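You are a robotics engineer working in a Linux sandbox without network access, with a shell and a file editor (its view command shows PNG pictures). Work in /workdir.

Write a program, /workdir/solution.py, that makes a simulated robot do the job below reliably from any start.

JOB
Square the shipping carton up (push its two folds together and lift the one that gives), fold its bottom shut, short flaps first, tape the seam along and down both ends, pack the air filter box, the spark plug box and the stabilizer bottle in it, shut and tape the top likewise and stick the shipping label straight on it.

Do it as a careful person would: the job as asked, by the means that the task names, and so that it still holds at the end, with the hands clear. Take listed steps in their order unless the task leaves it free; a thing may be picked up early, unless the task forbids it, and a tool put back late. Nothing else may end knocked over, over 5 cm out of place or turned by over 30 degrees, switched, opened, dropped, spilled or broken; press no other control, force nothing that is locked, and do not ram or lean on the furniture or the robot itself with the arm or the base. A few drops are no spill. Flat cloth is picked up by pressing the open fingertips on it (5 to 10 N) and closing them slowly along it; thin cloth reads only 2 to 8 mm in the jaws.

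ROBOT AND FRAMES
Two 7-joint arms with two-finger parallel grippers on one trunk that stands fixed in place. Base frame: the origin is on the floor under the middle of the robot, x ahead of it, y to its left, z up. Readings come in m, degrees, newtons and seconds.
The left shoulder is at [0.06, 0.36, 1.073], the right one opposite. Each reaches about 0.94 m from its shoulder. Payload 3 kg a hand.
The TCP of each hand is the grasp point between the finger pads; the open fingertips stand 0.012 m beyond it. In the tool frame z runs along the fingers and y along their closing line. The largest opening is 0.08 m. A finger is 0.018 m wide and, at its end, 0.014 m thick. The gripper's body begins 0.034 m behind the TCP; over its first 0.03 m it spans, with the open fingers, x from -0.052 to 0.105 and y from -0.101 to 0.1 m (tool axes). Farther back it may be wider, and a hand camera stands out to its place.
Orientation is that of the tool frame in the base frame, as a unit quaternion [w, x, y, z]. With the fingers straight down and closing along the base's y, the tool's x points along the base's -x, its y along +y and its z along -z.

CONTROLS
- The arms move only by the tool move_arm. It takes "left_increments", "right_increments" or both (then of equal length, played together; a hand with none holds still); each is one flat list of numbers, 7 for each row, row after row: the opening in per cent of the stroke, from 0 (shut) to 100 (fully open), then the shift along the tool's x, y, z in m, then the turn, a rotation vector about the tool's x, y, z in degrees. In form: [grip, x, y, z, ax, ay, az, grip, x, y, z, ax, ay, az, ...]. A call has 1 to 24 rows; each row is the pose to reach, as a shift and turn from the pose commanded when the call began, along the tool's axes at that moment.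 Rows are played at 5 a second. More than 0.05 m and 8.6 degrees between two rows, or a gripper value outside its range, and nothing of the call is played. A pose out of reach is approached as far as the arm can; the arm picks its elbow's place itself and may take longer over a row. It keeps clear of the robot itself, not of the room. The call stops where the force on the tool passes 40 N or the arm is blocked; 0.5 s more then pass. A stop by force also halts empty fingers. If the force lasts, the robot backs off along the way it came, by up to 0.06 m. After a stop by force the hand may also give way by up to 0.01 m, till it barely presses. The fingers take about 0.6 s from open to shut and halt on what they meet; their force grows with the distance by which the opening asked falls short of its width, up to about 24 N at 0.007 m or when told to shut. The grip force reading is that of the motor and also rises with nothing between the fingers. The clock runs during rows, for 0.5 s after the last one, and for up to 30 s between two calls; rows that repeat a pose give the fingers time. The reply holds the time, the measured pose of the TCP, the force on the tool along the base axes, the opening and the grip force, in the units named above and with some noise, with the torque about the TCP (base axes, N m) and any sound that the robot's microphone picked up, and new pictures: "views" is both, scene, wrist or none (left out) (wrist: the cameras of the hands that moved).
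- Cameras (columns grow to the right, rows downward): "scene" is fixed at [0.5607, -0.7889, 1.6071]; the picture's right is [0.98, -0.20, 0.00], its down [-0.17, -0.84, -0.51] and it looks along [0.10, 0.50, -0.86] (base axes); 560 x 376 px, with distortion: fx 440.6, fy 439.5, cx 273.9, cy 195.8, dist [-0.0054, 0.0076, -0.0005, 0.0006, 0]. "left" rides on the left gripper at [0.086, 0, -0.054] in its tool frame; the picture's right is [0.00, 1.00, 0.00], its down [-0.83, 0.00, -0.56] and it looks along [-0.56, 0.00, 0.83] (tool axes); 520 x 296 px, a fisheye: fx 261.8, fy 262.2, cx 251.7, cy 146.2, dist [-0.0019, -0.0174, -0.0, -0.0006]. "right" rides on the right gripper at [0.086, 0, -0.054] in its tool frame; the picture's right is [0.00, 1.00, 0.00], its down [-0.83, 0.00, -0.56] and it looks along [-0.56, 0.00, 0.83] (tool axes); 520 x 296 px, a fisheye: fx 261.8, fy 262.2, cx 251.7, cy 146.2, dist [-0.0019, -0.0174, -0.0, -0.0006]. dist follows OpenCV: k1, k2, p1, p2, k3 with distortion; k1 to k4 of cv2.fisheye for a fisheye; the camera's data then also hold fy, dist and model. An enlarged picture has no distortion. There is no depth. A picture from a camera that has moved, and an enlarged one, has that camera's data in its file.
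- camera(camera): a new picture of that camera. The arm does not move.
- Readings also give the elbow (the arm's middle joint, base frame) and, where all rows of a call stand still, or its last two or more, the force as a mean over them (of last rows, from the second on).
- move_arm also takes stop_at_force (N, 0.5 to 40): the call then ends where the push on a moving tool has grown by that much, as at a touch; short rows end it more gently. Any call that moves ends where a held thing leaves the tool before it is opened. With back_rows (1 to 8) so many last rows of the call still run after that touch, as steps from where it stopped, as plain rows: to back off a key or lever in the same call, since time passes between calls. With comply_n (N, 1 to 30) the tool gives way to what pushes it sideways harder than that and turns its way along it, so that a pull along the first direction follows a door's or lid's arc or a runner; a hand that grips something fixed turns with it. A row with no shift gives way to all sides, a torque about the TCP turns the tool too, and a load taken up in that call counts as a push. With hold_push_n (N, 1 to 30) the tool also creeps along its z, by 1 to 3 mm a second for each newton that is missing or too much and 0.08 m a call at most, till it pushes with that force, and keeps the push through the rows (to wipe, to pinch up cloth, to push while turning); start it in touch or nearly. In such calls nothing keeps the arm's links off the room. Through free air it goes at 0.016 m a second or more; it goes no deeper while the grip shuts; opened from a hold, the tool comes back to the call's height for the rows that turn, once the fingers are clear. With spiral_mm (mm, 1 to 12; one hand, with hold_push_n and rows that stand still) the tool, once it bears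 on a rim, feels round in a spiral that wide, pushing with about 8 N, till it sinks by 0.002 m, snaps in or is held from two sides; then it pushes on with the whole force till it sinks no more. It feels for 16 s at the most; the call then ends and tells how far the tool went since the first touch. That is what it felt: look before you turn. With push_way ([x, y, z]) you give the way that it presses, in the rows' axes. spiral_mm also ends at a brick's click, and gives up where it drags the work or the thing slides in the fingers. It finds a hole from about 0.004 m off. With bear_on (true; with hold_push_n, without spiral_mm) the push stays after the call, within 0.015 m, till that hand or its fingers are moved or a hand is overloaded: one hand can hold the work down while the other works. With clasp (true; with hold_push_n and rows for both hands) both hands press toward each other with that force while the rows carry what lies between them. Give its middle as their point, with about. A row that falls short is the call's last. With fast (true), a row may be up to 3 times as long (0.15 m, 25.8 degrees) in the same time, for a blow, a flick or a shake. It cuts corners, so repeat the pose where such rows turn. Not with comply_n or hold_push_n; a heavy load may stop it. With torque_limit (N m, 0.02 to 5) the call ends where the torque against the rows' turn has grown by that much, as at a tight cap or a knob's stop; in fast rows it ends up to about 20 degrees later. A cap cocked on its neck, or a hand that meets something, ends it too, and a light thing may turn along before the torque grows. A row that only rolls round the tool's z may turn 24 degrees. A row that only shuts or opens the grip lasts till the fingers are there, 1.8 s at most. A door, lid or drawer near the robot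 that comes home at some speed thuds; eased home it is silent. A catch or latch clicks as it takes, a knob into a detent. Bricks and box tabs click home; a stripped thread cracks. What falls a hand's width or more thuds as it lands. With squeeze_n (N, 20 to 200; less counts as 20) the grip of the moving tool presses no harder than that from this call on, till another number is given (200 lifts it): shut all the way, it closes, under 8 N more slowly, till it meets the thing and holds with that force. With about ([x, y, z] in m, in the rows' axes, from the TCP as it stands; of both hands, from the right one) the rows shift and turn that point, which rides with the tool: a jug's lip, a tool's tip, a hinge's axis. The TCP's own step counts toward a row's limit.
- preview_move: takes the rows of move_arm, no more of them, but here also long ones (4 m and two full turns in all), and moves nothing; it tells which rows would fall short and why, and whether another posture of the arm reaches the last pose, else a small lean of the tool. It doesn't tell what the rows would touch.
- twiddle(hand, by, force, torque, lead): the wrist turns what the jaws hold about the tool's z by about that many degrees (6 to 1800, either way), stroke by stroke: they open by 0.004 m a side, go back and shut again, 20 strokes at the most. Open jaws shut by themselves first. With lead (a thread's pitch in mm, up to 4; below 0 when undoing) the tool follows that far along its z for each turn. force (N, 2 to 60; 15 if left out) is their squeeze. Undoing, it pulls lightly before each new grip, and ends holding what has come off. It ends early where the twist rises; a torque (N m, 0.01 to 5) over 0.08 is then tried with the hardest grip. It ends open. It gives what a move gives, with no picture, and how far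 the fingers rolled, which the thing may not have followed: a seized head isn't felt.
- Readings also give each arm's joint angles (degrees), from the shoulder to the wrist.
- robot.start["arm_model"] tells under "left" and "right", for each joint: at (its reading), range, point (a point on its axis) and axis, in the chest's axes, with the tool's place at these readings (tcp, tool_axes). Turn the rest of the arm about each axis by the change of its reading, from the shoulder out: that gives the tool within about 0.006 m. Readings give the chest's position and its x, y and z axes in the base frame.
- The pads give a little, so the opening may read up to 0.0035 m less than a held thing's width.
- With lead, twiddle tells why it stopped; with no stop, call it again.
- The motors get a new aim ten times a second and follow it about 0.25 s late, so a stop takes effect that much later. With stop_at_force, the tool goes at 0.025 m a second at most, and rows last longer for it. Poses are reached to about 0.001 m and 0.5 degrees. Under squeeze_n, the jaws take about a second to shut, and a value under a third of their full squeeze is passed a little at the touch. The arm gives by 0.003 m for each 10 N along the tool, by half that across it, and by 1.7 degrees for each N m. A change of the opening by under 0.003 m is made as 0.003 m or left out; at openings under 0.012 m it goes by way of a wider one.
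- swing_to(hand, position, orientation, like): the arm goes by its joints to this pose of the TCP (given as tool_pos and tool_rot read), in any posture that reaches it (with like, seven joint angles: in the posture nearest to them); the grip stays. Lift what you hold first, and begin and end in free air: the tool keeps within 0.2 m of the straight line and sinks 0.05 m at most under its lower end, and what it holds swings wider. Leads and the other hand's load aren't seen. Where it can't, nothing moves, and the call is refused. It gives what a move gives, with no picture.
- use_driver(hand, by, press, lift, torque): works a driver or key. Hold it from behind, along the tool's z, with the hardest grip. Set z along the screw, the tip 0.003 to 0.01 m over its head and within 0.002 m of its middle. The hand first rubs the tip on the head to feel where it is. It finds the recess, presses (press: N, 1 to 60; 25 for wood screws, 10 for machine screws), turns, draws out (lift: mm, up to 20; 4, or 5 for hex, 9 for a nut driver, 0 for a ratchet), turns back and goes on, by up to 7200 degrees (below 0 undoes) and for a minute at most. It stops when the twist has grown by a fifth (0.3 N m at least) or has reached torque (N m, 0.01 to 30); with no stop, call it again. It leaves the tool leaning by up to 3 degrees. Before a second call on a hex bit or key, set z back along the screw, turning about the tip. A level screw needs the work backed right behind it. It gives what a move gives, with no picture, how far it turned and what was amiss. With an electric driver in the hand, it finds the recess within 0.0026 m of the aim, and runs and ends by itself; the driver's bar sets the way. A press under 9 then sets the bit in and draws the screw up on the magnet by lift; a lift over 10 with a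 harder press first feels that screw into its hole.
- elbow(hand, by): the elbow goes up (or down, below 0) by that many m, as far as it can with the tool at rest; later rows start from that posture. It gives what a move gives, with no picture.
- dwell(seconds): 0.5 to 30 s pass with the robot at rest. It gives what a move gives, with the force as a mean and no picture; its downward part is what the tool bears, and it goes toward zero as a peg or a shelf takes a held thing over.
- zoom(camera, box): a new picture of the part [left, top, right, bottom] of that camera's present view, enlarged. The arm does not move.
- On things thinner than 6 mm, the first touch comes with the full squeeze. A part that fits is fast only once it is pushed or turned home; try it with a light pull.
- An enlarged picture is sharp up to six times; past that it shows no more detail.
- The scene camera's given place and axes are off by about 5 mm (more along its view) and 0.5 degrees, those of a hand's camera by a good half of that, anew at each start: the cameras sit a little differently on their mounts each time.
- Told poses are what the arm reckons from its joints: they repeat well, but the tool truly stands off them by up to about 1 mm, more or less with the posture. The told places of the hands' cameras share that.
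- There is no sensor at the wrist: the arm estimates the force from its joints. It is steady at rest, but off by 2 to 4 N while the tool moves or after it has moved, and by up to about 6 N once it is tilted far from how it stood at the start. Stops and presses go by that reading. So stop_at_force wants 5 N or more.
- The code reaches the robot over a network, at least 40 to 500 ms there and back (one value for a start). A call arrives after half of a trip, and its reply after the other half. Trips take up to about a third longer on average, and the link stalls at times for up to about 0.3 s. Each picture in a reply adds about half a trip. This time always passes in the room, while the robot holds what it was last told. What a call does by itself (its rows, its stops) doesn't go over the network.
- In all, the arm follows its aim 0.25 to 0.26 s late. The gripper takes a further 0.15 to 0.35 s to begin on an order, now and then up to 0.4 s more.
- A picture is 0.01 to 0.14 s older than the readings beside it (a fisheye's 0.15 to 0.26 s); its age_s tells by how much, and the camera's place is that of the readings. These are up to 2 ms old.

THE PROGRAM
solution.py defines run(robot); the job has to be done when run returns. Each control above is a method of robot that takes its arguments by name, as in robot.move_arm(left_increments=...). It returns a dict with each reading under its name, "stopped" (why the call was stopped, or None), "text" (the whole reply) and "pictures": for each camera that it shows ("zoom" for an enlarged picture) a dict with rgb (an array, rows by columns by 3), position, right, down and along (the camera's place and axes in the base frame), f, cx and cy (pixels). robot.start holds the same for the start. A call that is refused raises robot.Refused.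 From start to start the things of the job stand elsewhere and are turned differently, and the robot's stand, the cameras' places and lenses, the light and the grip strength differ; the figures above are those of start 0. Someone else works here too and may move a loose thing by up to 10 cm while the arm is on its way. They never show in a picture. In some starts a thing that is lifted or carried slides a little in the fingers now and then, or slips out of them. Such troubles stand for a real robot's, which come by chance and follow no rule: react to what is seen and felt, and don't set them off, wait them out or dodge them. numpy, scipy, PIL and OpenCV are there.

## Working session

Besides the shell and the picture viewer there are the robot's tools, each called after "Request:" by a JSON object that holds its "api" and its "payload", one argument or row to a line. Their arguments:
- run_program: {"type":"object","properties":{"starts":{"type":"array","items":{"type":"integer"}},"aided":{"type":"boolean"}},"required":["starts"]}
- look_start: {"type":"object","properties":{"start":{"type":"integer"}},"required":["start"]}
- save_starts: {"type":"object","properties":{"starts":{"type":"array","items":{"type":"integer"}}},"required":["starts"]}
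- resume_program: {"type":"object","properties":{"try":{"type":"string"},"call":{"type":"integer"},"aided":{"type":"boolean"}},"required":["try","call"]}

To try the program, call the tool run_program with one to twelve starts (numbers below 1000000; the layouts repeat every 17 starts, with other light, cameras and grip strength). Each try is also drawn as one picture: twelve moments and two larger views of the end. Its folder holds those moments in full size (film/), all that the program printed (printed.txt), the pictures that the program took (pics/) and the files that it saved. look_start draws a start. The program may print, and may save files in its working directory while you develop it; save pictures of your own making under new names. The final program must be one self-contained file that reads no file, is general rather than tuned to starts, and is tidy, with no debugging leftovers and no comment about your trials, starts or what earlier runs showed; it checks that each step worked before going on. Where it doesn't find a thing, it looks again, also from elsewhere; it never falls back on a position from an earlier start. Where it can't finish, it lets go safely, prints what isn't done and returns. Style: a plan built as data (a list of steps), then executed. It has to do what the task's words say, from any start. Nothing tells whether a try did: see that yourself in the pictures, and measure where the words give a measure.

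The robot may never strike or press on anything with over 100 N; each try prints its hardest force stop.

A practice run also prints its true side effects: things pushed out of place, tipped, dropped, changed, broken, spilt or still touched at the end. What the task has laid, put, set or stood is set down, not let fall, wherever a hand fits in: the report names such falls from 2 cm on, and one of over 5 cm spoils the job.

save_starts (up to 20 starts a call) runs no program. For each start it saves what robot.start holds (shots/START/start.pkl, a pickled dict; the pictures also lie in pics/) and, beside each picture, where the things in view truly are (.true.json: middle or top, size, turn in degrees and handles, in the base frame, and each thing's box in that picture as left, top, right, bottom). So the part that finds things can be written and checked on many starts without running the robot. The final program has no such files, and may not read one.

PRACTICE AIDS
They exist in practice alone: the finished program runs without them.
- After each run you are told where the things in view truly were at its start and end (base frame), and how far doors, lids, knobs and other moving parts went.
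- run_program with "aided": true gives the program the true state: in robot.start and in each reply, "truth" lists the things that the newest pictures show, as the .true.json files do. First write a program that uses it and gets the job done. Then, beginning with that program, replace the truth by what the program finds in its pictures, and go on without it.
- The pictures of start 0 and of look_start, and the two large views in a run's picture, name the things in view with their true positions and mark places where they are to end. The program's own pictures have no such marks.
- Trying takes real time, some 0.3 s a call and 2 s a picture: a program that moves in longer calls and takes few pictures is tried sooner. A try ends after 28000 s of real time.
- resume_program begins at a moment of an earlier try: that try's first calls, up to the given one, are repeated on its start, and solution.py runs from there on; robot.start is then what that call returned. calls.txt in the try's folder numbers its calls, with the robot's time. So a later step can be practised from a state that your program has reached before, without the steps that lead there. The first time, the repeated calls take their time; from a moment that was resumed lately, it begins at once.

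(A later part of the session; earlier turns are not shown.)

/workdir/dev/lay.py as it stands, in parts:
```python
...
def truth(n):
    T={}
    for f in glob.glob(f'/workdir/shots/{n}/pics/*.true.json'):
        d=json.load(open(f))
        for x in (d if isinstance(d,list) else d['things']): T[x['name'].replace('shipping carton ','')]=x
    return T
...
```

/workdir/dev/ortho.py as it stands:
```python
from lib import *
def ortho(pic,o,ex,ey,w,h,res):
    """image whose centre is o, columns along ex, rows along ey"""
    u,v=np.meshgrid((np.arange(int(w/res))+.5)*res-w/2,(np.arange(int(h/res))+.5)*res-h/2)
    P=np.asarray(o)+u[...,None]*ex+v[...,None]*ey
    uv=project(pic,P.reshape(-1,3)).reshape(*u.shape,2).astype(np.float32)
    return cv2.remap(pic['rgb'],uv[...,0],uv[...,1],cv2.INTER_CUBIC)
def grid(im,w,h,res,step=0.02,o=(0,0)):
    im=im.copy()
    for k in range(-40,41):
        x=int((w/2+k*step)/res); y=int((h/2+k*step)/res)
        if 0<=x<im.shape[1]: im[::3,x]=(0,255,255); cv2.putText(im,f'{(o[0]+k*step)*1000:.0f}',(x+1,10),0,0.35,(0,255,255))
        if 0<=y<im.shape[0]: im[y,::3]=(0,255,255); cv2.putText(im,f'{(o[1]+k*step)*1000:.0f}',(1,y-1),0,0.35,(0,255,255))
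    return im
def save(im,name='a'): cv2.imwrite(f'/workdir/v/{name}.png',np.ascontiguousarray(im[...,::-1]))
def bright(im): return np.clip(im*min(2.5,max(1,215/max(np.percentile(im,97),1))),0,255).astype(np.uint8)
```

```bash
cd /workdir && for r in 054 055 056; do echo "=== $r"; awk '/^fixed=|^PARK=/{f=1} f' runs/${r}_start14/solution.py | tail -48; done; awk '/^def run/{f=1} f' runs/054_start14/solution.py | head -30; python3 - <<'E'
import sys; sys.path.insert(0,'/workdir/dev')
from lay import truth
import pickle,numpy as np
for n in range(17):
    T=truth(n); s=pickle.load(open(f'/workdir/shots/{n}/start.pkl','rb'))
    print(n,s['left_tool_pos'],s['right_tool_pos'],s['left_tool_rot'],s['chest position'],[(k,v['centre'],v['yaw']) for k,v in T.items() if k in('carton leaflet','red tape gun')],[k for k in T if 'flap' not in k and 'wall' not in k and k not in('shipping carton','air filter box','inside','spark plug box','stabilizer bottle','shipping label','label feeder','carton leaflet','red tape gun')], np.round(s['pictures']['scene']['position'],2))
print([v for n in range(17) for k,v in truth(n).items() if k=='carton leaflet'][:2])
E
```

```text
=== 054
=== 055
=== 056
fixed=[Box(np.array([0.889,0.025,0.7775]),level(-108),np.array([.06,.06,.04]))]
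PARK={'left':Pose(np.array([0.5,0.2,1.08]),DOWN,100),'right':Pose(np.array([0.5,-0.5,1.08]),DOWN,100)}
def both(g,K,paths):
    for h in('right','left'): g.travel(h,paths[h][0],K.bulk()+fixed,paths[h][1:])
def see(g,fl):
    g.call('camera',camera='right'); g.call('camera',camera='left'); K=true_carton(fl,(90,)*4); return K
def turn(g,K,k,c,yaw):
    th=K.flaps[k]; P=edge_pinch(K,k,th,0)
    path=carried(P,K,[K.posed(K.c+(c-K.c)*f,level(K.yaw+(yaw-K.yaw)*f)) for f in np.linspace(0,1,11)])
    g.travel('left',PARK['left'],K.bulk()+fixed)
    g.travel('right',backed(gripping(P,50),0.045),K.bulk()+fixed,path); g.move(right=gripping(P,50)); g.set_grip(0,'right')
    g.move(right=[shifted(p,0.002*Z) for p in path]+[path[-1]],turn=6); g.set_grip(40,'right'); g.move(right=backed(g.told['right'],0.05)); show(g,'turned','right')
def run(robot):
    g=Rig(robot); K=Carton([0.67,-0.26,0.7922],level(0),(-43,-43,-47,-47),(90,)*4)
    def W(ths,gr): return dict(left=[edge_pinch(K,3,t,gr,-0.06,20) for t in ths],right=[edge_pinch(K,2,t,gr,0.06,0) for t in ths])
    w=W([-47,5],50); both(g,K,{h:[backed(w[h][0],0.045)]+w[h] for h in HANDS})
    g.move(**W([-47],50)); g.set_grip(0,*HANDS); show(g,'pinched','scene')
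    g.move(**W(np.linspace(-47,-10,6),0),turn=5); show(g,'-10','scene')
    g.move(**W([4],0),turn=5,hold=5); show(g,'raised','scene')
    g.move(**W([-12],0),turn=5); g.set_grip(50,*HANDS); show(g,'open','scene')
    g.move(**{h:backed(g.told[h],0.05) for h in HANDS}); show(g,'free','right')
    K=see(g,(-43,-43,TRUTH['back top flap']['now'],TRUTH['front top flap']['now']))
    turn(g,K,2,np.array([0.66,-0.25,0]),-90)
    K=see(g,K.flaps); print(K.c,K.yaw)
    def S(ths): return {h:[shifted(pushing(K,k,t,np.interp(t,[0,60,135],[.062,.05,.04]),np.interp(t,[-45,0,135],[62,45,25]),-K.n),-0.015*K.n) for t in ths] for k,h in enumerate(HANDS)}
    w=S([-50,0,60,128]); both(g,K,{h:[shifted(w[h][0],0.03*K.outward(k))]+w[h] for k,h in enumerate(HANDS)})
    g.move(**S([-50,-35,-20]),step=0.01); show(g,'-20','right')
    g.move(**S([-10,0,15]),step=0.01); show(g,'15','right')
    g.move(**S(np.linspace(30,128,9)),step=0.01); show(g,'128','right'); g.dwell(12)
    w=S([115,100,80,60,30]); g.move(**{h:w[h]+[shifted(w[h][-1],0.04*Z+0.03*K.outward(k))] for k,h in enumerate(HANDS)}); show(g,'free','right')
    K=see(g,(78,78,TRUTH['back top flap']['now'],TRUTH['front top flap']['now'])); print(K.c,K.yaw,K.flaps)
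    t0=K.flaps[2:].mean()
    def E(*L): return dict(left=[shifted(end_pinch(K,3,-K.a,t,r,30,gr),-o*K.a) for t,r,gr,o in L],right=[shifted(end_pinch(K,2,K.a,t,r,30,gr),o*K.a) for t,r,gr,o in L])
    both(g,K,E((t0,0.04,45,0.045),(t0,0.0025,45,0),(42,0.0025,45,0)))
    g.move(**E((t0,0.03,45,0),(t0,0.0025,45,0)),step=0.01); g.set_grip(0,*HANDS); show(g,'low','right')
    g.move(**E(*[(t,0.0025,0,0) for t in np.linspace(t0,43,6)]),turn=4); show(g,'43','right'); g.dwell(12)
    g.move(**E((32,0.0025,0,0),(23,0.0025,0,0)),turn=4); g.set_grip(40,*HANDS)
    g.move(**E((23,0.03,40,0),(23,0.04,40,0.05))); show(g,'free','right')
    K=see(g,(82,82,21,21)); turn(g,K,3,np.array([0.68,-0.25,0]),0); K=see(g,K.flaps)
    def L(ths): return {h:[pushing(K,k,t,np.interp(t,[0,76],[.06,.05]),np.interp(t,[0,76],[50,40]),K.outward(k)) for t in ths] for k,h in((3,'left'),(2,'right'))}
    both(g,K,L([0,40,76]))
    for t in(20,27,34,45,60,76): g.move(**L([t]),step=0.006); show(g,t)
    g.dwell(5); w=L([60,40,25]); g.move(**{h:w[h]+[shifted(w[h][-1],0.04*Z+0.04*K.outward(k))] for k,h in((3,'left'),(2,'right'))}); show(g,'free','right'); goods()
def run(robot):
    b=Bot(robot); b.grip={'left':100,'right':70}
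    c0=np.array([0.661,-0.250,0.7922]); c=np.array([0.67,-0.26,0.7922])
    b.move(right=(np.array([0.6,-0.25,1.02]),None))
    do_turn(b,c0,-90,c,0,-1,0); b.move(right=(b.cmd['right'][0]+0.05*Z-0.05*Y,None))
    do_spread(b,c,0.075,0.0505,-88)
    def up(p,R,g=None,z=1.0): return (np.array([p[0],p[1],z]),R,g)
    def pick(h,p,R,g):
        b.move(**{h:[up(*b.cmd[h],z=0.98),up(p,R,g,0.95),(p+0.05*Z,R,g)]},hold=1,views='wrist')
        b.move(**{h:(p,R,g)},step=0.015,hold=1); b.move(**{h:(p,R,0)},hold=4); b.brief(h,'gripped'); print(b.q(h))
        b.move(**{h:[(p+0.03*Z,R,0),up(p,R,0,0.96)]},step=0.03)
    def pack(p,R,g):
        b.move(right=[up(p,R,0,0.98),(p+0.03*Z,R,0)],hold=1,views='wrist'); b.brief('right','over'); print(b.q('right'))
        b.move(right=(p-0.012*Z,R,0),step=0.005,stop_at_force=5,views='both'); b.brief('right','down'); print(b.cmd['right'][0]-p)
        p=b.cmd['right'][0]
        b.move(right=(p,R,g),hold=6,views='wrist'); b.move(right=up(p,R,g,0.98),step=0.02,views='both')
        b.rep('packed'); print([(k,v['centre'],v['yaw'],v['tilt']) for k,v in b.fresh.items() if k[:3] in('air','spa','sta')])
    b.move(left=[(b.cmd['left'][0]+[0,0.1,0.05],None,100),(np.array([0.55,0.4,1.0]),DOWN)])
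    b.move(right=[(np.array([0.62,-0.2,1.03]),aim(-Z,-X+Y))])
    pick('right',*box_grasp([0.626,0.103,0.772],55,0.0,-18),95)
    pack(*drop_pose(c,Y,0.003,-0.038,0.797,18,-22),82)
    pick('right',*box_grasp([0.751,0.049,0.766],20,0.0,-18),70)
    pack(*drop_pose(c,Y,0.003,0.04,0.797,18,20),50)
    b.move(right=(np.array([0.55,-0.35,1.05]),aim(-Z,Y),100))
    R=aim(-Z*cs(20)[0]+X*cs(20)[1],-X); pick('left',np.array([0.834,0.151,0.812]),R,80)
    b.move(left=[(np.array([0.62,0.12,0.95]),R,0),(np.array([0.62,0.12,0.83]),R,0)]); b.move(left=(np.array([0.62,0.12,0.8115]),R,0),step=0.008,hold=1); b.move(left=(None,None,80),hold=4)
    b.move(left=[(np.array([0.62,0.12,0.95]),R,80),(np.array([0.55,0.45,1.0]),DOWN)],views='both')
    pick('right',np.array([0.62,0.12,0.818]),aim(-Z*cs(15)[0]+Y*cs(15)[1],Y),70)
    pack(*drop_pose(c,Y,0.0,0.003,0.824,15,0),60)
    def W(ths): return {h:[push(c,o,0.075,0.0505,t,0.058,np.interp(t,[-60,15],[75,45])) for t in ths] for h,o in(('left',Y),('right',-Y))}
0 [0.4836, 0.0416, 1.0079] [0.5044, -0.4525, 1.0916] [0.0, 0.0, 1.0, 0.0] [0.0, 0.0, 1.0728] [] [] [ 0.56 -0.79  1.61]
1 [0.6224, 0.1865, 1.088] [0.5176, -0.2689, 1.0818] [0.0, 0.001, 1.0, 0.0] [-0.0001, -0.0001, 1.073] [] [] [ 0.6  -0.84  1.49]
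2 [0.6121, 0.1491, 1.1039] [0.522, -0.2598, 1.0753] [0.0, 0.0, 1.0, 0.0] [-0.0001, 0.0002, 1.0732] [] [] [ 0.51 -0.65  1.61]
3 [0.4915, 0.1832, 1.0918] [0.5388, -0.2907, 1.0088] [0.0, 0.001, 1.0, 0.001] [0.0001, -0.0001, 1.0732] [] [] [0.52 0.54 1.49]
4 [0.485, 0.0088, 1.0425] [0.4837, -0.4854, 1.0825] [0.0, 0.0, 1.0, -0.001] [0.0001, 0.0001, 1.0731] [] [] [ 0.44 -0.88  1.54]
5 [0.5303, 0.1332, 1.0564] [0.5411, -0.3085, 1.0184] [0.0, 0.0, 1.0, 0.0] [0.0002, 0.0001, 1.073] [] [] [ 0.53 -0.69  1.58]
6 [0.3823, 0.6291, 1.0296] [0.5917, -0.2255, 1.1037] [0.0, 0.0, 1.0, 0.0] [-0.0001, 0.0, 1.0731] [] ['pawl block'] [0.21 0.65 1.72]
7 [0.5925, 0.1146, 1.0184] [0.4463, -0.2896, 1.0592] [0.0, 0.001, 1.0, 0.001] [0.0001, -0.0001, 1.073] [] [] [ 0.56 -0.99  1.4 ]
8 [0.5442, 0.1315, 1.0789] [0.5539, -0.3562, 1.0926] [-0.001, 0.001, 1.0, -0.001] [-0.0, -0.0001, 1.073] [] [] [ 0.63 -0.7   1.56]
9 [0.4089, 0.0347, 1.0822] [0.4884, -0.3522, 1.0103] [0.0, 0.0, 1.0, 0.0] [-0.0002, 0.0001, 1.0731] [] [] [ 0.44 -1.23  1.69]
10 [0.5255, 0.1263, 1.0963] [0.4785, -0.378, 1.0681] [0.0, 0.0, 1.0, 0.0] [0.0001, 0.0002, 1.0729] [] [] [ 0.4  -1.11  1.71]
11 [0.6528, 0.2087, 1.1055] [0.4665, -0.2736, 1.0321] [0.0, 0.0, 1.0, 0.0] [0.0, -0.0, 1.0731] [] [] [ 0.34 -0.66  1.52]
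12 [0.6664, 0.1749, 1.0203] [0.5268, -0.3404, 1.0899] [0.0, 0.0, 1.0, 0.0] [0.0001, 0.0001, 1.073] [] ['pawl block'] [ 0.5  -0.87  1.93]
13 [0.5055, 0.2288, 1.0855] [0.4443, -0.2712, 1.082] [0.0, 0.0, 1.0, 0.0] [0.0001, -0.0001, 1.073] [] [] [ 0.23 -0.68  1.43]
14 [0.5951, 0.2361, 1.1002] [0.5725, -0.2601, 1.0727] [0.0, 0.001, 1.0, 0.0] [0.0002, 0.0001, 1.0731] [] [] [ 0.36 -0.73  1.44]
15 [0.6094, 0.1541, 1.0743] [0.4912, -0.4192, 1.0667] [0.0, 0.0, 1.0, 0.0] [0.0, -0.0, 1.0732] [] [] [-0.05 -0.94  1.54]
16 [0.6548, 0.2397, 1.0566] [0.503, -0.347, 1.0934] [0.0, 0.0, 1.0, 0.0] [-0.0001, -0.0, 1.0731] [] ['pawl block', 'scrap tray'] [ 0.61 -0.91  1.38]
[]
```

```bash
cd /workdir && ls && wc -l src/* dev/*
```

```text
build.py
dev
pics
runs
shots
solution.py
src
start0
v
    100 src/a_base.py
    334 src/c_arm.py
    110 src/d_carton.py
     58 src/e_tools.py
      0 dev/__pycache__
     35 dev/dbg.py
     47 dev/geo.py
     34 dev/kin.py
     26 dev/lay.py
    134 dev/lib.py
     15 dev/mont.py
     12 dev/off.py
    129 dev/ops.py
     16 dev/ortho.py
     23 dev/scan.py
   1073 totalwc: dev/__pycache__: Is a directory
```

```bash
cd /workdir && cat src/a_base.py src/c_arm.py
```

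```text
"""Set up a shipping carton, pack it, tape it shut and label it, with two arms."""
import itertools
from collections import namedtuple

import cv2
import numpy as np
from scipy.optimize import least_squares
from scipy.spatial.transform import Rotation

X, Y, Z = np.eye(3)
HANDS = ("left", "right")
TABLE = 0.74


class Trouble(Exception):
    """A step did not go as it should."""


# ---------------------------------------------------------------- geometry

Pose = namedtuple("Pose", "p R grip", defaults=[None])
Box = namedtuple("Box", "c R half")


def unit(v):
    return np.asarray(v, float) / np.linalg.norm(v)


def cos_sin(degrees):
    return np.cos(np.radians(degrees)), np.sin(np.radians(degrees))


def blend(u, v, degrees):
    """The direction u, leant toward v by so many degrees."""
    c, s = cos_sin(degrees)
    return u * c + v * s


def heading(degrees):
    return blend(X, Y, degrees)


def bearing(v):
    return float(np.degrees(np.arctan2(v[1], v[0])))


def wrap(degrees, period=360):
    return (degrees + period / 2) % period - period / 2


def from_vector(v):
    return cv2.Rodrigues(np.asarray(v, float))[0]


def to_vector(R):
    return Rotation.from_matrix(R).as_rotvec()


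def rot(axis, degrees):
    return from_vector(unit(axis) * np.radians(degrees))


def angle_between(A, B):
    return float(np.degrees(np.arccos(np.clip((np.trace(A.T @ B) - 1) / 2, -1, 1))))


def aim(z, x):
    """The tool frame with the fingers along z and the camera on the side of x."""
    z = unit(z)
    x = unit(x - z * (x @ z))
    return np.column_stack([x, np.cross(z, x), z])


def level(yaw):
    return np.column_stack([heading(yaw), heading(yaw + 90), Z])


def shifted(pose, by):
    return pose._replace(p=pose.p + by)


def backed(pose, distance):
    return shifted(pose, -distance * pose.R[:, 2])


def gripping(pose, grip):
    return pose._replace(grip=grip)


def at_height(p, z):
    return np.array([p[0], p[1], z])


def distance_to(box, points):
    """Signed distance of each point from a box."""
    d = np.abs((points - box.c) @ box.R) - box.half
    return np.linalg.norm(np.maximum(d, 0), axis=-1) + np.minimum(d.max(-1), 0)


DOWN = aim(-Z, -X)


# ---------------------------------------------------------------- the arms

class Arm:
    """Kinematics of one arm, to foresee whether it can follow a path."""

    def __init__(self, start, hand):
        model = start["arm_model"][hand]
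        chest = np.array(start["chest position"])
        self.zero = np.array(model["at"], float)
        self.low, self.high = np.array(model["range"], float).T
        self.points = np.array(model["point"]) + chest
        self.axes = np.array([unit(a) for a in model["axis"]])
        self.tcp = np.array(model["tcp"]) + chest
        self.tool = np.array(model["tool_axes"]).T
        self.shoulder = self.points[1]

    def forward(self, q):
        R, t, points, axes = np.eye(3), np.zeros(3), [], []
        for p, a, turn in zip(self.points, self.axes, np.radians(q - self.zero)):
            points.append(R @ p + t)
            axes.append(R @ a)
            R = R @ from_vector(a * turn)
            t = points[-1] - R @ p
        return R @ self.tcp + t, R @ self.tool, np.array(points), np.array(axes)

    def solve(self, pose, q, rounds=20):
        """Joint angles for a pose, reached from q, and how far they miss it."""
        middle, half = (self.high + self.low) / 2, (self.high - self.low) / 2
        for i in range(rounds + 1):
            p, R, points, axes = self.forward(q)
            miss = np.r_[pose.p - p, 0.3 * cv2.Rodrigues(pose.R @ R.T)[0].ravel()]
            if i == rounds or (i > 2 and miss @ miss < 1e-7):
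                return q, np.linalg.norm(miss)
            J = np.vstack([np.cross(axes, p - points).T, 0.3 * axes.T])
            u = (q - middle) / half
            weighted = J.T / (1 + (25 * np.maximum(np.abs(u) - 0.8, 0)) ** 2)[:, None]
            inverse = weighted @ np.linalg.inv(J @ weighted + 1e-4 * np.eye(6))
            away = -0.15 * u ** 7
            step = inverse @ (miss - J @ away) + away
            step *= min(1, 0.25 / (np.abs(step).max() + 1e-9))
            q = np.clip(q + np.degrees(step), self.low + 1, self.high - 1)

    def room(self, q):
        """Degrees left to the nearest joint limit or to the outstretched elbow."""
        return min((q - self.low).min(), (self.high - q).min(), q[3] - 35)

    def follow(self, poses, q):
        """The postures along a path, or None where the arm would fall short."""
        postures = []
        for pose in poses:
            q, miss = self.solve(pose, q)
            if miss > 0.002:
                return None
            postures.append(q)
        return postures

    def postures(self, pose):
        """Some different ways to stand at a pose, with the elbow up."""
        found = []
        azimuth = bearing(pose.p - self.shoulder)
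        for swivel, roll in itertools.product((0, 50, -50), (-150, -45, 60)):
            seed = np.array([azimuth - swivel, 45, swivel, 100, 0, 70, roll], float)
            q, miss = self.solve(pose, seed, 60)
            if miss < 0.002 and all(np.abs(q - other).max() > 15 for other in found):
                found.append(q)
        return found

    def links(self, q):
        """Centres of balls of 6 cm radius that stand for the forearm and the wrist."""
        p, R, points, _ = self.forward(q)
        return np.vstack([np.linspace(points[3], points[5], 5), p - 0.2 * R[:, 2]])


def slab(front, back, pitch):
    """Points on the skin between two rectangles, each (x0, x1, y0, y1, z)."""
    points = []
    layers = int(abs(back[4] - front[4]) / pitch) + 2
    for k, (x0, x1, y0, y1, z) in enumerate(np.linspace(front, back, layers)):
        xs = np.linspace(x0, x1, int((x1 - x0) / pitch) + 2)
        ys = np.linspace(y0, y1, int((y1 - y0) / pitch) + 2)
        points += [(x, y, z) for x in xs for y in ys
                   if k in (0, layers - 1) or x in (x0, x1) or y in (y0, y1)]
    return np.array(points)


FINGERTIP = np.array([0.009, 0, 0.0123])
FINGER = np.vstack([
    slab((-.009, .009, 0, .014, .0123), (-.009, .009, 0, .014, -.006), 0.01),
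    slab((-.009, .009, .008, .014, -.006), (-.0105, .0105, .012, .026, -.024), 0.01),
    slab((-.0105, .0105, .012, .026, -.03), (-.0105, .0105, .012, .026, -.034), 0.02)])
HOUSING = np.vstack([
    slab((-.016, .016, -.096, .096, -.034), (-.021, .021, -.102, .102, -.05), 0.017),
    slab((-.021, .021, -.102, .102, -.062), (-.027, .027, -.1, .1, -.12), 0.02),
    slab((-.052, -.028, -.022, .022, -.042), (-.052, -.028, -.022, .022, -.085), 0.02),
    slab((-.013, .013, -.013, .013, .013), (-.013, .013, -.013, .013, -.013), 0.015)
    @ rot(Y, -34).T + [.093, 0, -.065],
    np.linspace([.03, 0, -.092], [.08, 0, -.07], 5),
    [0.047 * heading(a) - h * Z for a in range(0, 360, 30) for h in (.125, .145, .17)]])


def half_gap(grip):
    return grip * 0.0004


def grip_for(gap):
    return float(np.clip(gap / 0.0008, 0, 100))


def fingers(grip):
    finger = FINGER + half_gap(grip) * Y
    return np.vstack([finger, finger * [1, -1, 1]])


def placed(points, pose):
    return points @ pose.R.T + pose.p


def hand_shape(grip):
    return np.vstack([HOUSING, fingers(grip)])


def clearance(points, boxes):
    """The least distance of the points from the boxes."""
    points = np.reshape(points, (-1, 3))
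    return min([distance_to(box, points).min() for box in boxes], default=1.0)


def between(a, b, step, turn):
    """How many rows it takes from one pose to the next."""
    rows = max(np.linalg.norm(b.p - a.p) / step, angle_between(a.R, b.R) / turn)
    return max(1, int(np.ceil(rows - 1e-3)))


def interpolate(a, b, rows):
    turn = to_vector(a.R.T @ b.R)
    return [Pose(a.p + (b.p - a.p) * f, a.R @ from_vector(turn * f), b.grip)
            for f in np.arange(1, rows + 1) / rows]


def densify(path, step=0.04, turn=10):
    dense = list(path[:1])
    for a, b in zip(path, path[1:]):
        dense += interpolate(a, b, between(a, b, step, turn))
    return dense


def tilt_and_twist(R):
    """A tool frame as a tilt out of the plumb (a rotation vector) and a twist about it."""
    axis = np.cross(-Z, R[:, 2])
    tilt = axis / (np.linalg.norm(axis) + 1e-12) * np.arccos(np.clip(-R[2, 2], -1, 1))
    return tilt, bearing(from_vector(-tilt) @ R[:, 0])


def glide(a, b, long_way):
    """Poses from a to b with the fingers kept downward, twisting the short or the long way."""
    (tilt0, twist0), (tilt1, twist1) = tilt_and_twist(a.R), tilt_and_twist(b.R)
    twist = wrap(twist1 - twist0)
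    if long_way:
        twist -= 360 * np.sign(twist)
    turn = np.hypot(twist, np.degrees(np.linalg.norm(tilt1 - tilt0)))
    rows = int(max(np.linalg.norm(b.p - a.p) / 0.04, turn / 7.5)) + 1
    return [Pose(a.p + (b.p - a.p) * f,
                 from_vector(tilt0 + (tilt1 - tilt0) * f) @ aim(-Z, heading(twist0 + twist * f)), b.grip)
            for f in np.arange(1, rows + 1) / rows]


class Rig:
    """The robot, moved by poses in the base frame."""

    def __init__(self, robot):
        self.robot = robot
        self.reading = dict(robot.start)
        self.arms = {hand: Arm(robot.start, hand) for hand in HANDS}
        self.told = {hand: self.pose(hand)._replace(grip=grip_for(self.gap(hand))) for hand in HANDS}
        self.load = {hand: np.zeros((0, 3)) for hand in HANDS}
        self.heard = ""

    def call(self, control, **arguments):
        try:
            reply = getattr(self.robot, control)(**arguments)
        except self.robot.Refused as refusal:
            raise Trouble(f"{control} was refused: {refusal}") from None
        self.reading.update(reply)
        self.heard += "".join(line for line in reply["text"].splitlines() if line.startswith("heard"))
        return reply

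    def pose(self, hand):
        w, x, y, z = self.reading[hand + "_tool_rot"]
        return Pose(np.array(self.reading[hand + "_tool_pos"]), Rotation.from_quat([x, y, z, w]).as_matrix())

    def force(self, hand):
        return np.array(self.reading[hand + "_ft_force"])

    def gap(self, hand):
        return self.reading[hand + "_finger_gap"]

    def joints(self, hand):
        return np.array(self.reading[hand + "_joint angles"], float)

    def miss(self, hand):
        """How far the tool stands from where it was told to, in m and in degrees."""
        told, pose = self.told[hand], self.pose(hand)
        return np.linalg.norm(pose.p - told.p), angle_between(pose.R, told.R)

    def settle(self, hand):
        self.told[hand] = self.pose(hand)._replace(grip=self.told[hand].grip)

    def dwell(self, seconds):
        self.call("dwell", seconds=seconds)

    def play(self, rows, **options):
        """Play rows of poses; True where a touch that was asked for ended them."""
        count = len(next(iter(rows.values())))
        size = -(-count // -(-count // 24))
        for first in range(0, count, size):
            arguments = {}
            for hand, poses in rows.items():
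                p, R, _ = self.told[hand]
                arguments[hand + "_increments"] = [
                    float(v) for row in poses[first:first + size]
                    for v in (row.grip, *R.T @ (row.p - p), *np.degrees(to_vector(R.T @ row.R)))]
            stopped = self.call("move_arm", views="none", **arguments, **options)["stopped"]
            short = []
            for hand, poses in rows.items():
                self.told[hand] = poses[first:first + size][-1]
                distance, angle = self.miss(hand)
                if stopped or distance > 0.03 or angle > 8:
                    self.settle(hand)
                    short.append(hand)
            if stopped and "stop_at_force" in options:
                return True
            if short:
                raise Trouble(f"the {' and '.join(short)} arm stopped short ({stopped or 'out of reach'})")
        return False

    def move(self, left=None, right=None, step=0.018, turn=8, hold=1, **options):
        """Move one hand or both in step through waypoints, at so many m and degrees a row."""
        paths = {hand: [path] if isinstance(path, Pose) else list(path)
                 for hand, path in zip(HANDS, (left, right)) if path is not None}
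        rows = {hand: [self.told[hand]] for hand in paths}
        for i in range(max(map(len, paths.values()))):
            goals = {hand: path[min(i, len(path) - 1)] for hand, path in paths.items()}
            count = max(between(rows[hand][-1], goal, step, turn) for hand, goal in goals.items())
            for hand, goal in goals.items():
                last = rows[hand][-1]
                rows[hand] += interpolate(last, goal if goal.grip is not None else gripping(goal, last.grip), count)
        return self.play({hand: r[1:] + r[-1:] * hold for hand, r in rows.items()}, **options)

    def set_grip(self, grip, *hands):
        self.move(**{hand: gripping(self.told[hand], grip) for hand in hands}, hold=4)

    def outline(self, hand, pose):
        return placed(np.vstack([hand_shape(pose.grip), self.load[hand]]), pose)

    def other_hand(self, hand):
        """Boxes round the other hand and its wrist."""
        p, R, _ = self.told[HANDS[hand == "left"]]
        return [Box(p - 0.06 * R[:, 2], R, np.array([0.05, 0.12, 0.09])),
                Box(p - 0.07 * R[:, 2] + 0.06 * R[:, 0], R, np.array([0.07, 0.035, 0.05])),
                Box(p - 0.22 * R[:, 2], R, np.array([0.08, 0.08, 0.08]))]

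    def ease(self, hand, poses, q, boxes):
        """Degrees of room that the arm keeps along poses; negative if it cannot follow them."""
        arm = self.arms[hand]
        postures = arm.follow(poses, q)
        if postures is None:
            return -1
        links = np.vstack([arm.links(q) for q in postures[::2]])
        if min(clearance(links, boxes), links[:, 2].min() - TABLE) < 0.055:
            return -1
        return min(arm.room(q) for q in postures[len(postures) // 8:])

    def routes(self, hand, goal, boxes):
        """Free ways to a goal, up, across and down: the lowest for either sense of twist."""
        here = self.told[hand]
        boxes = boxes + self.other_hand(hand)
        ends = min(clearance(self.outline(hand, gripping(pose, goal.grip)), boxes) for pose in (here, goal))
        for long_way in (False, True):
            for z in np.arange(min(here.p[2], goal.p[2]), 1.22, 0.03):
                a, b = (Pose(at_height(pose.p, max(z, pose.p[2])), pose.R, goal.grip) for pose in (here, goal))
                across = glide(a, b, long_way)
                points = np.vstack([self.outline(hand, pose) for pose in [a] + across])
                if clearance(points, boxes) > min(0.025, ends - 0.002) and points[:, 2].min() > TABLE + 0.02:
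                    yield [gripping(a, here.grip)] + across + [goal]
                    break

    def travel(self, hand, goal, boxes, then=()):
        """Go to a goal clear of the boxes, in a posture in which the arm can go on through `then`."""
        goal = goal if goal.grip is not None else gripping(goal, self.told[hand].grip)
        after = densify([goal, *then])
        outline = self.outline(hand, goal)
        if min(clearance(outline, boxes), outline[:, 2].min() - TABLE) < 0:
            raise Trouble(f"there is no room for the {hand} hand at {np.round(goal.p, 2)}")
        routes = list(self.routes(hand, goal, boxes))
        best, room = None, 0
        for route in routes:
            ease = self.ease(hand, densify([self.told[hand]] + route) + after, self.joints(hand), boxes)
            if ease > room + 4 * (best is not None):
                best, room = route, ease
            if room > 12:
                break
        if room < 6:
            best = self.swing(hand, goal, after, boxes, room) or best
        if best is None:
            raise Trouble(f"the {hand} arm finds no way to {np.round(goal.p, 2)}")
        near = backed(gripping(best[-1]._replace(R=DOWN), goal.grip), min(0.04, best[-2].p[2] - goal.p[2]))
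        self.move(**{hand: best[:-1] + [goal._replace(p=near.p)] + interpolate(goal._replace(p=near.p), goal, 3)},
                  step=0.045, turn=8.4)
        distance, angle = self.miss(hand)
        if distance > 0.002 or angle > 0.8:
            self.settle(hand)
            self.move(**{hand: goal})
            if self.miss(hand)[0] > 0.005:
                raise Trouble(f"the {hand} arm does not reach {np.round(goal.p, 2)}")

    def swing(self, hand, goal, after, boxes, to_beat):
        """Change to a better posture high over the table; gives the way from there to the goal."""
        here, arm = self.told[hand], self.arms[hand]
        inward = unit(at_height(arm.shoulder - goal.p, 0))
        high = Pose(at_height(goal.p + 0.08 * inward, max(1.1, goal.p[2])), goal.R, goal.grip)
        rest = [high, goal._replace(p=at_height(goal.p, max(1.0, goal.p[2]))), goal]
        options = [(self.ease(hand, densify(rest) + after, q, boxes), tuple(q)) for q in arm.postures(high)]
        room, q = max(options, default=(-1, None))
        if room <= to_beat + 2:
            return None
        inward = unit(at_height(arm.shoulder - here.p, 0))
        self.move(**{hand: [here._replace(p=at_height(here.p, max(1.0, here.p[2]))),
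                            here._replace(p=at_height(here.p + 0.05 * inward, max(1.1, here.p[2])))]}, step=0.04)
        x, y, z, w = map(float, Rotation.from_matrix(high.R).as_quat())
        self.call("swing_to", hand=hand, position=high.p.tolist(), orientation=[w, x, y, z], like=list(map(float, q)))
        self.settle(hand)
        return rest
```

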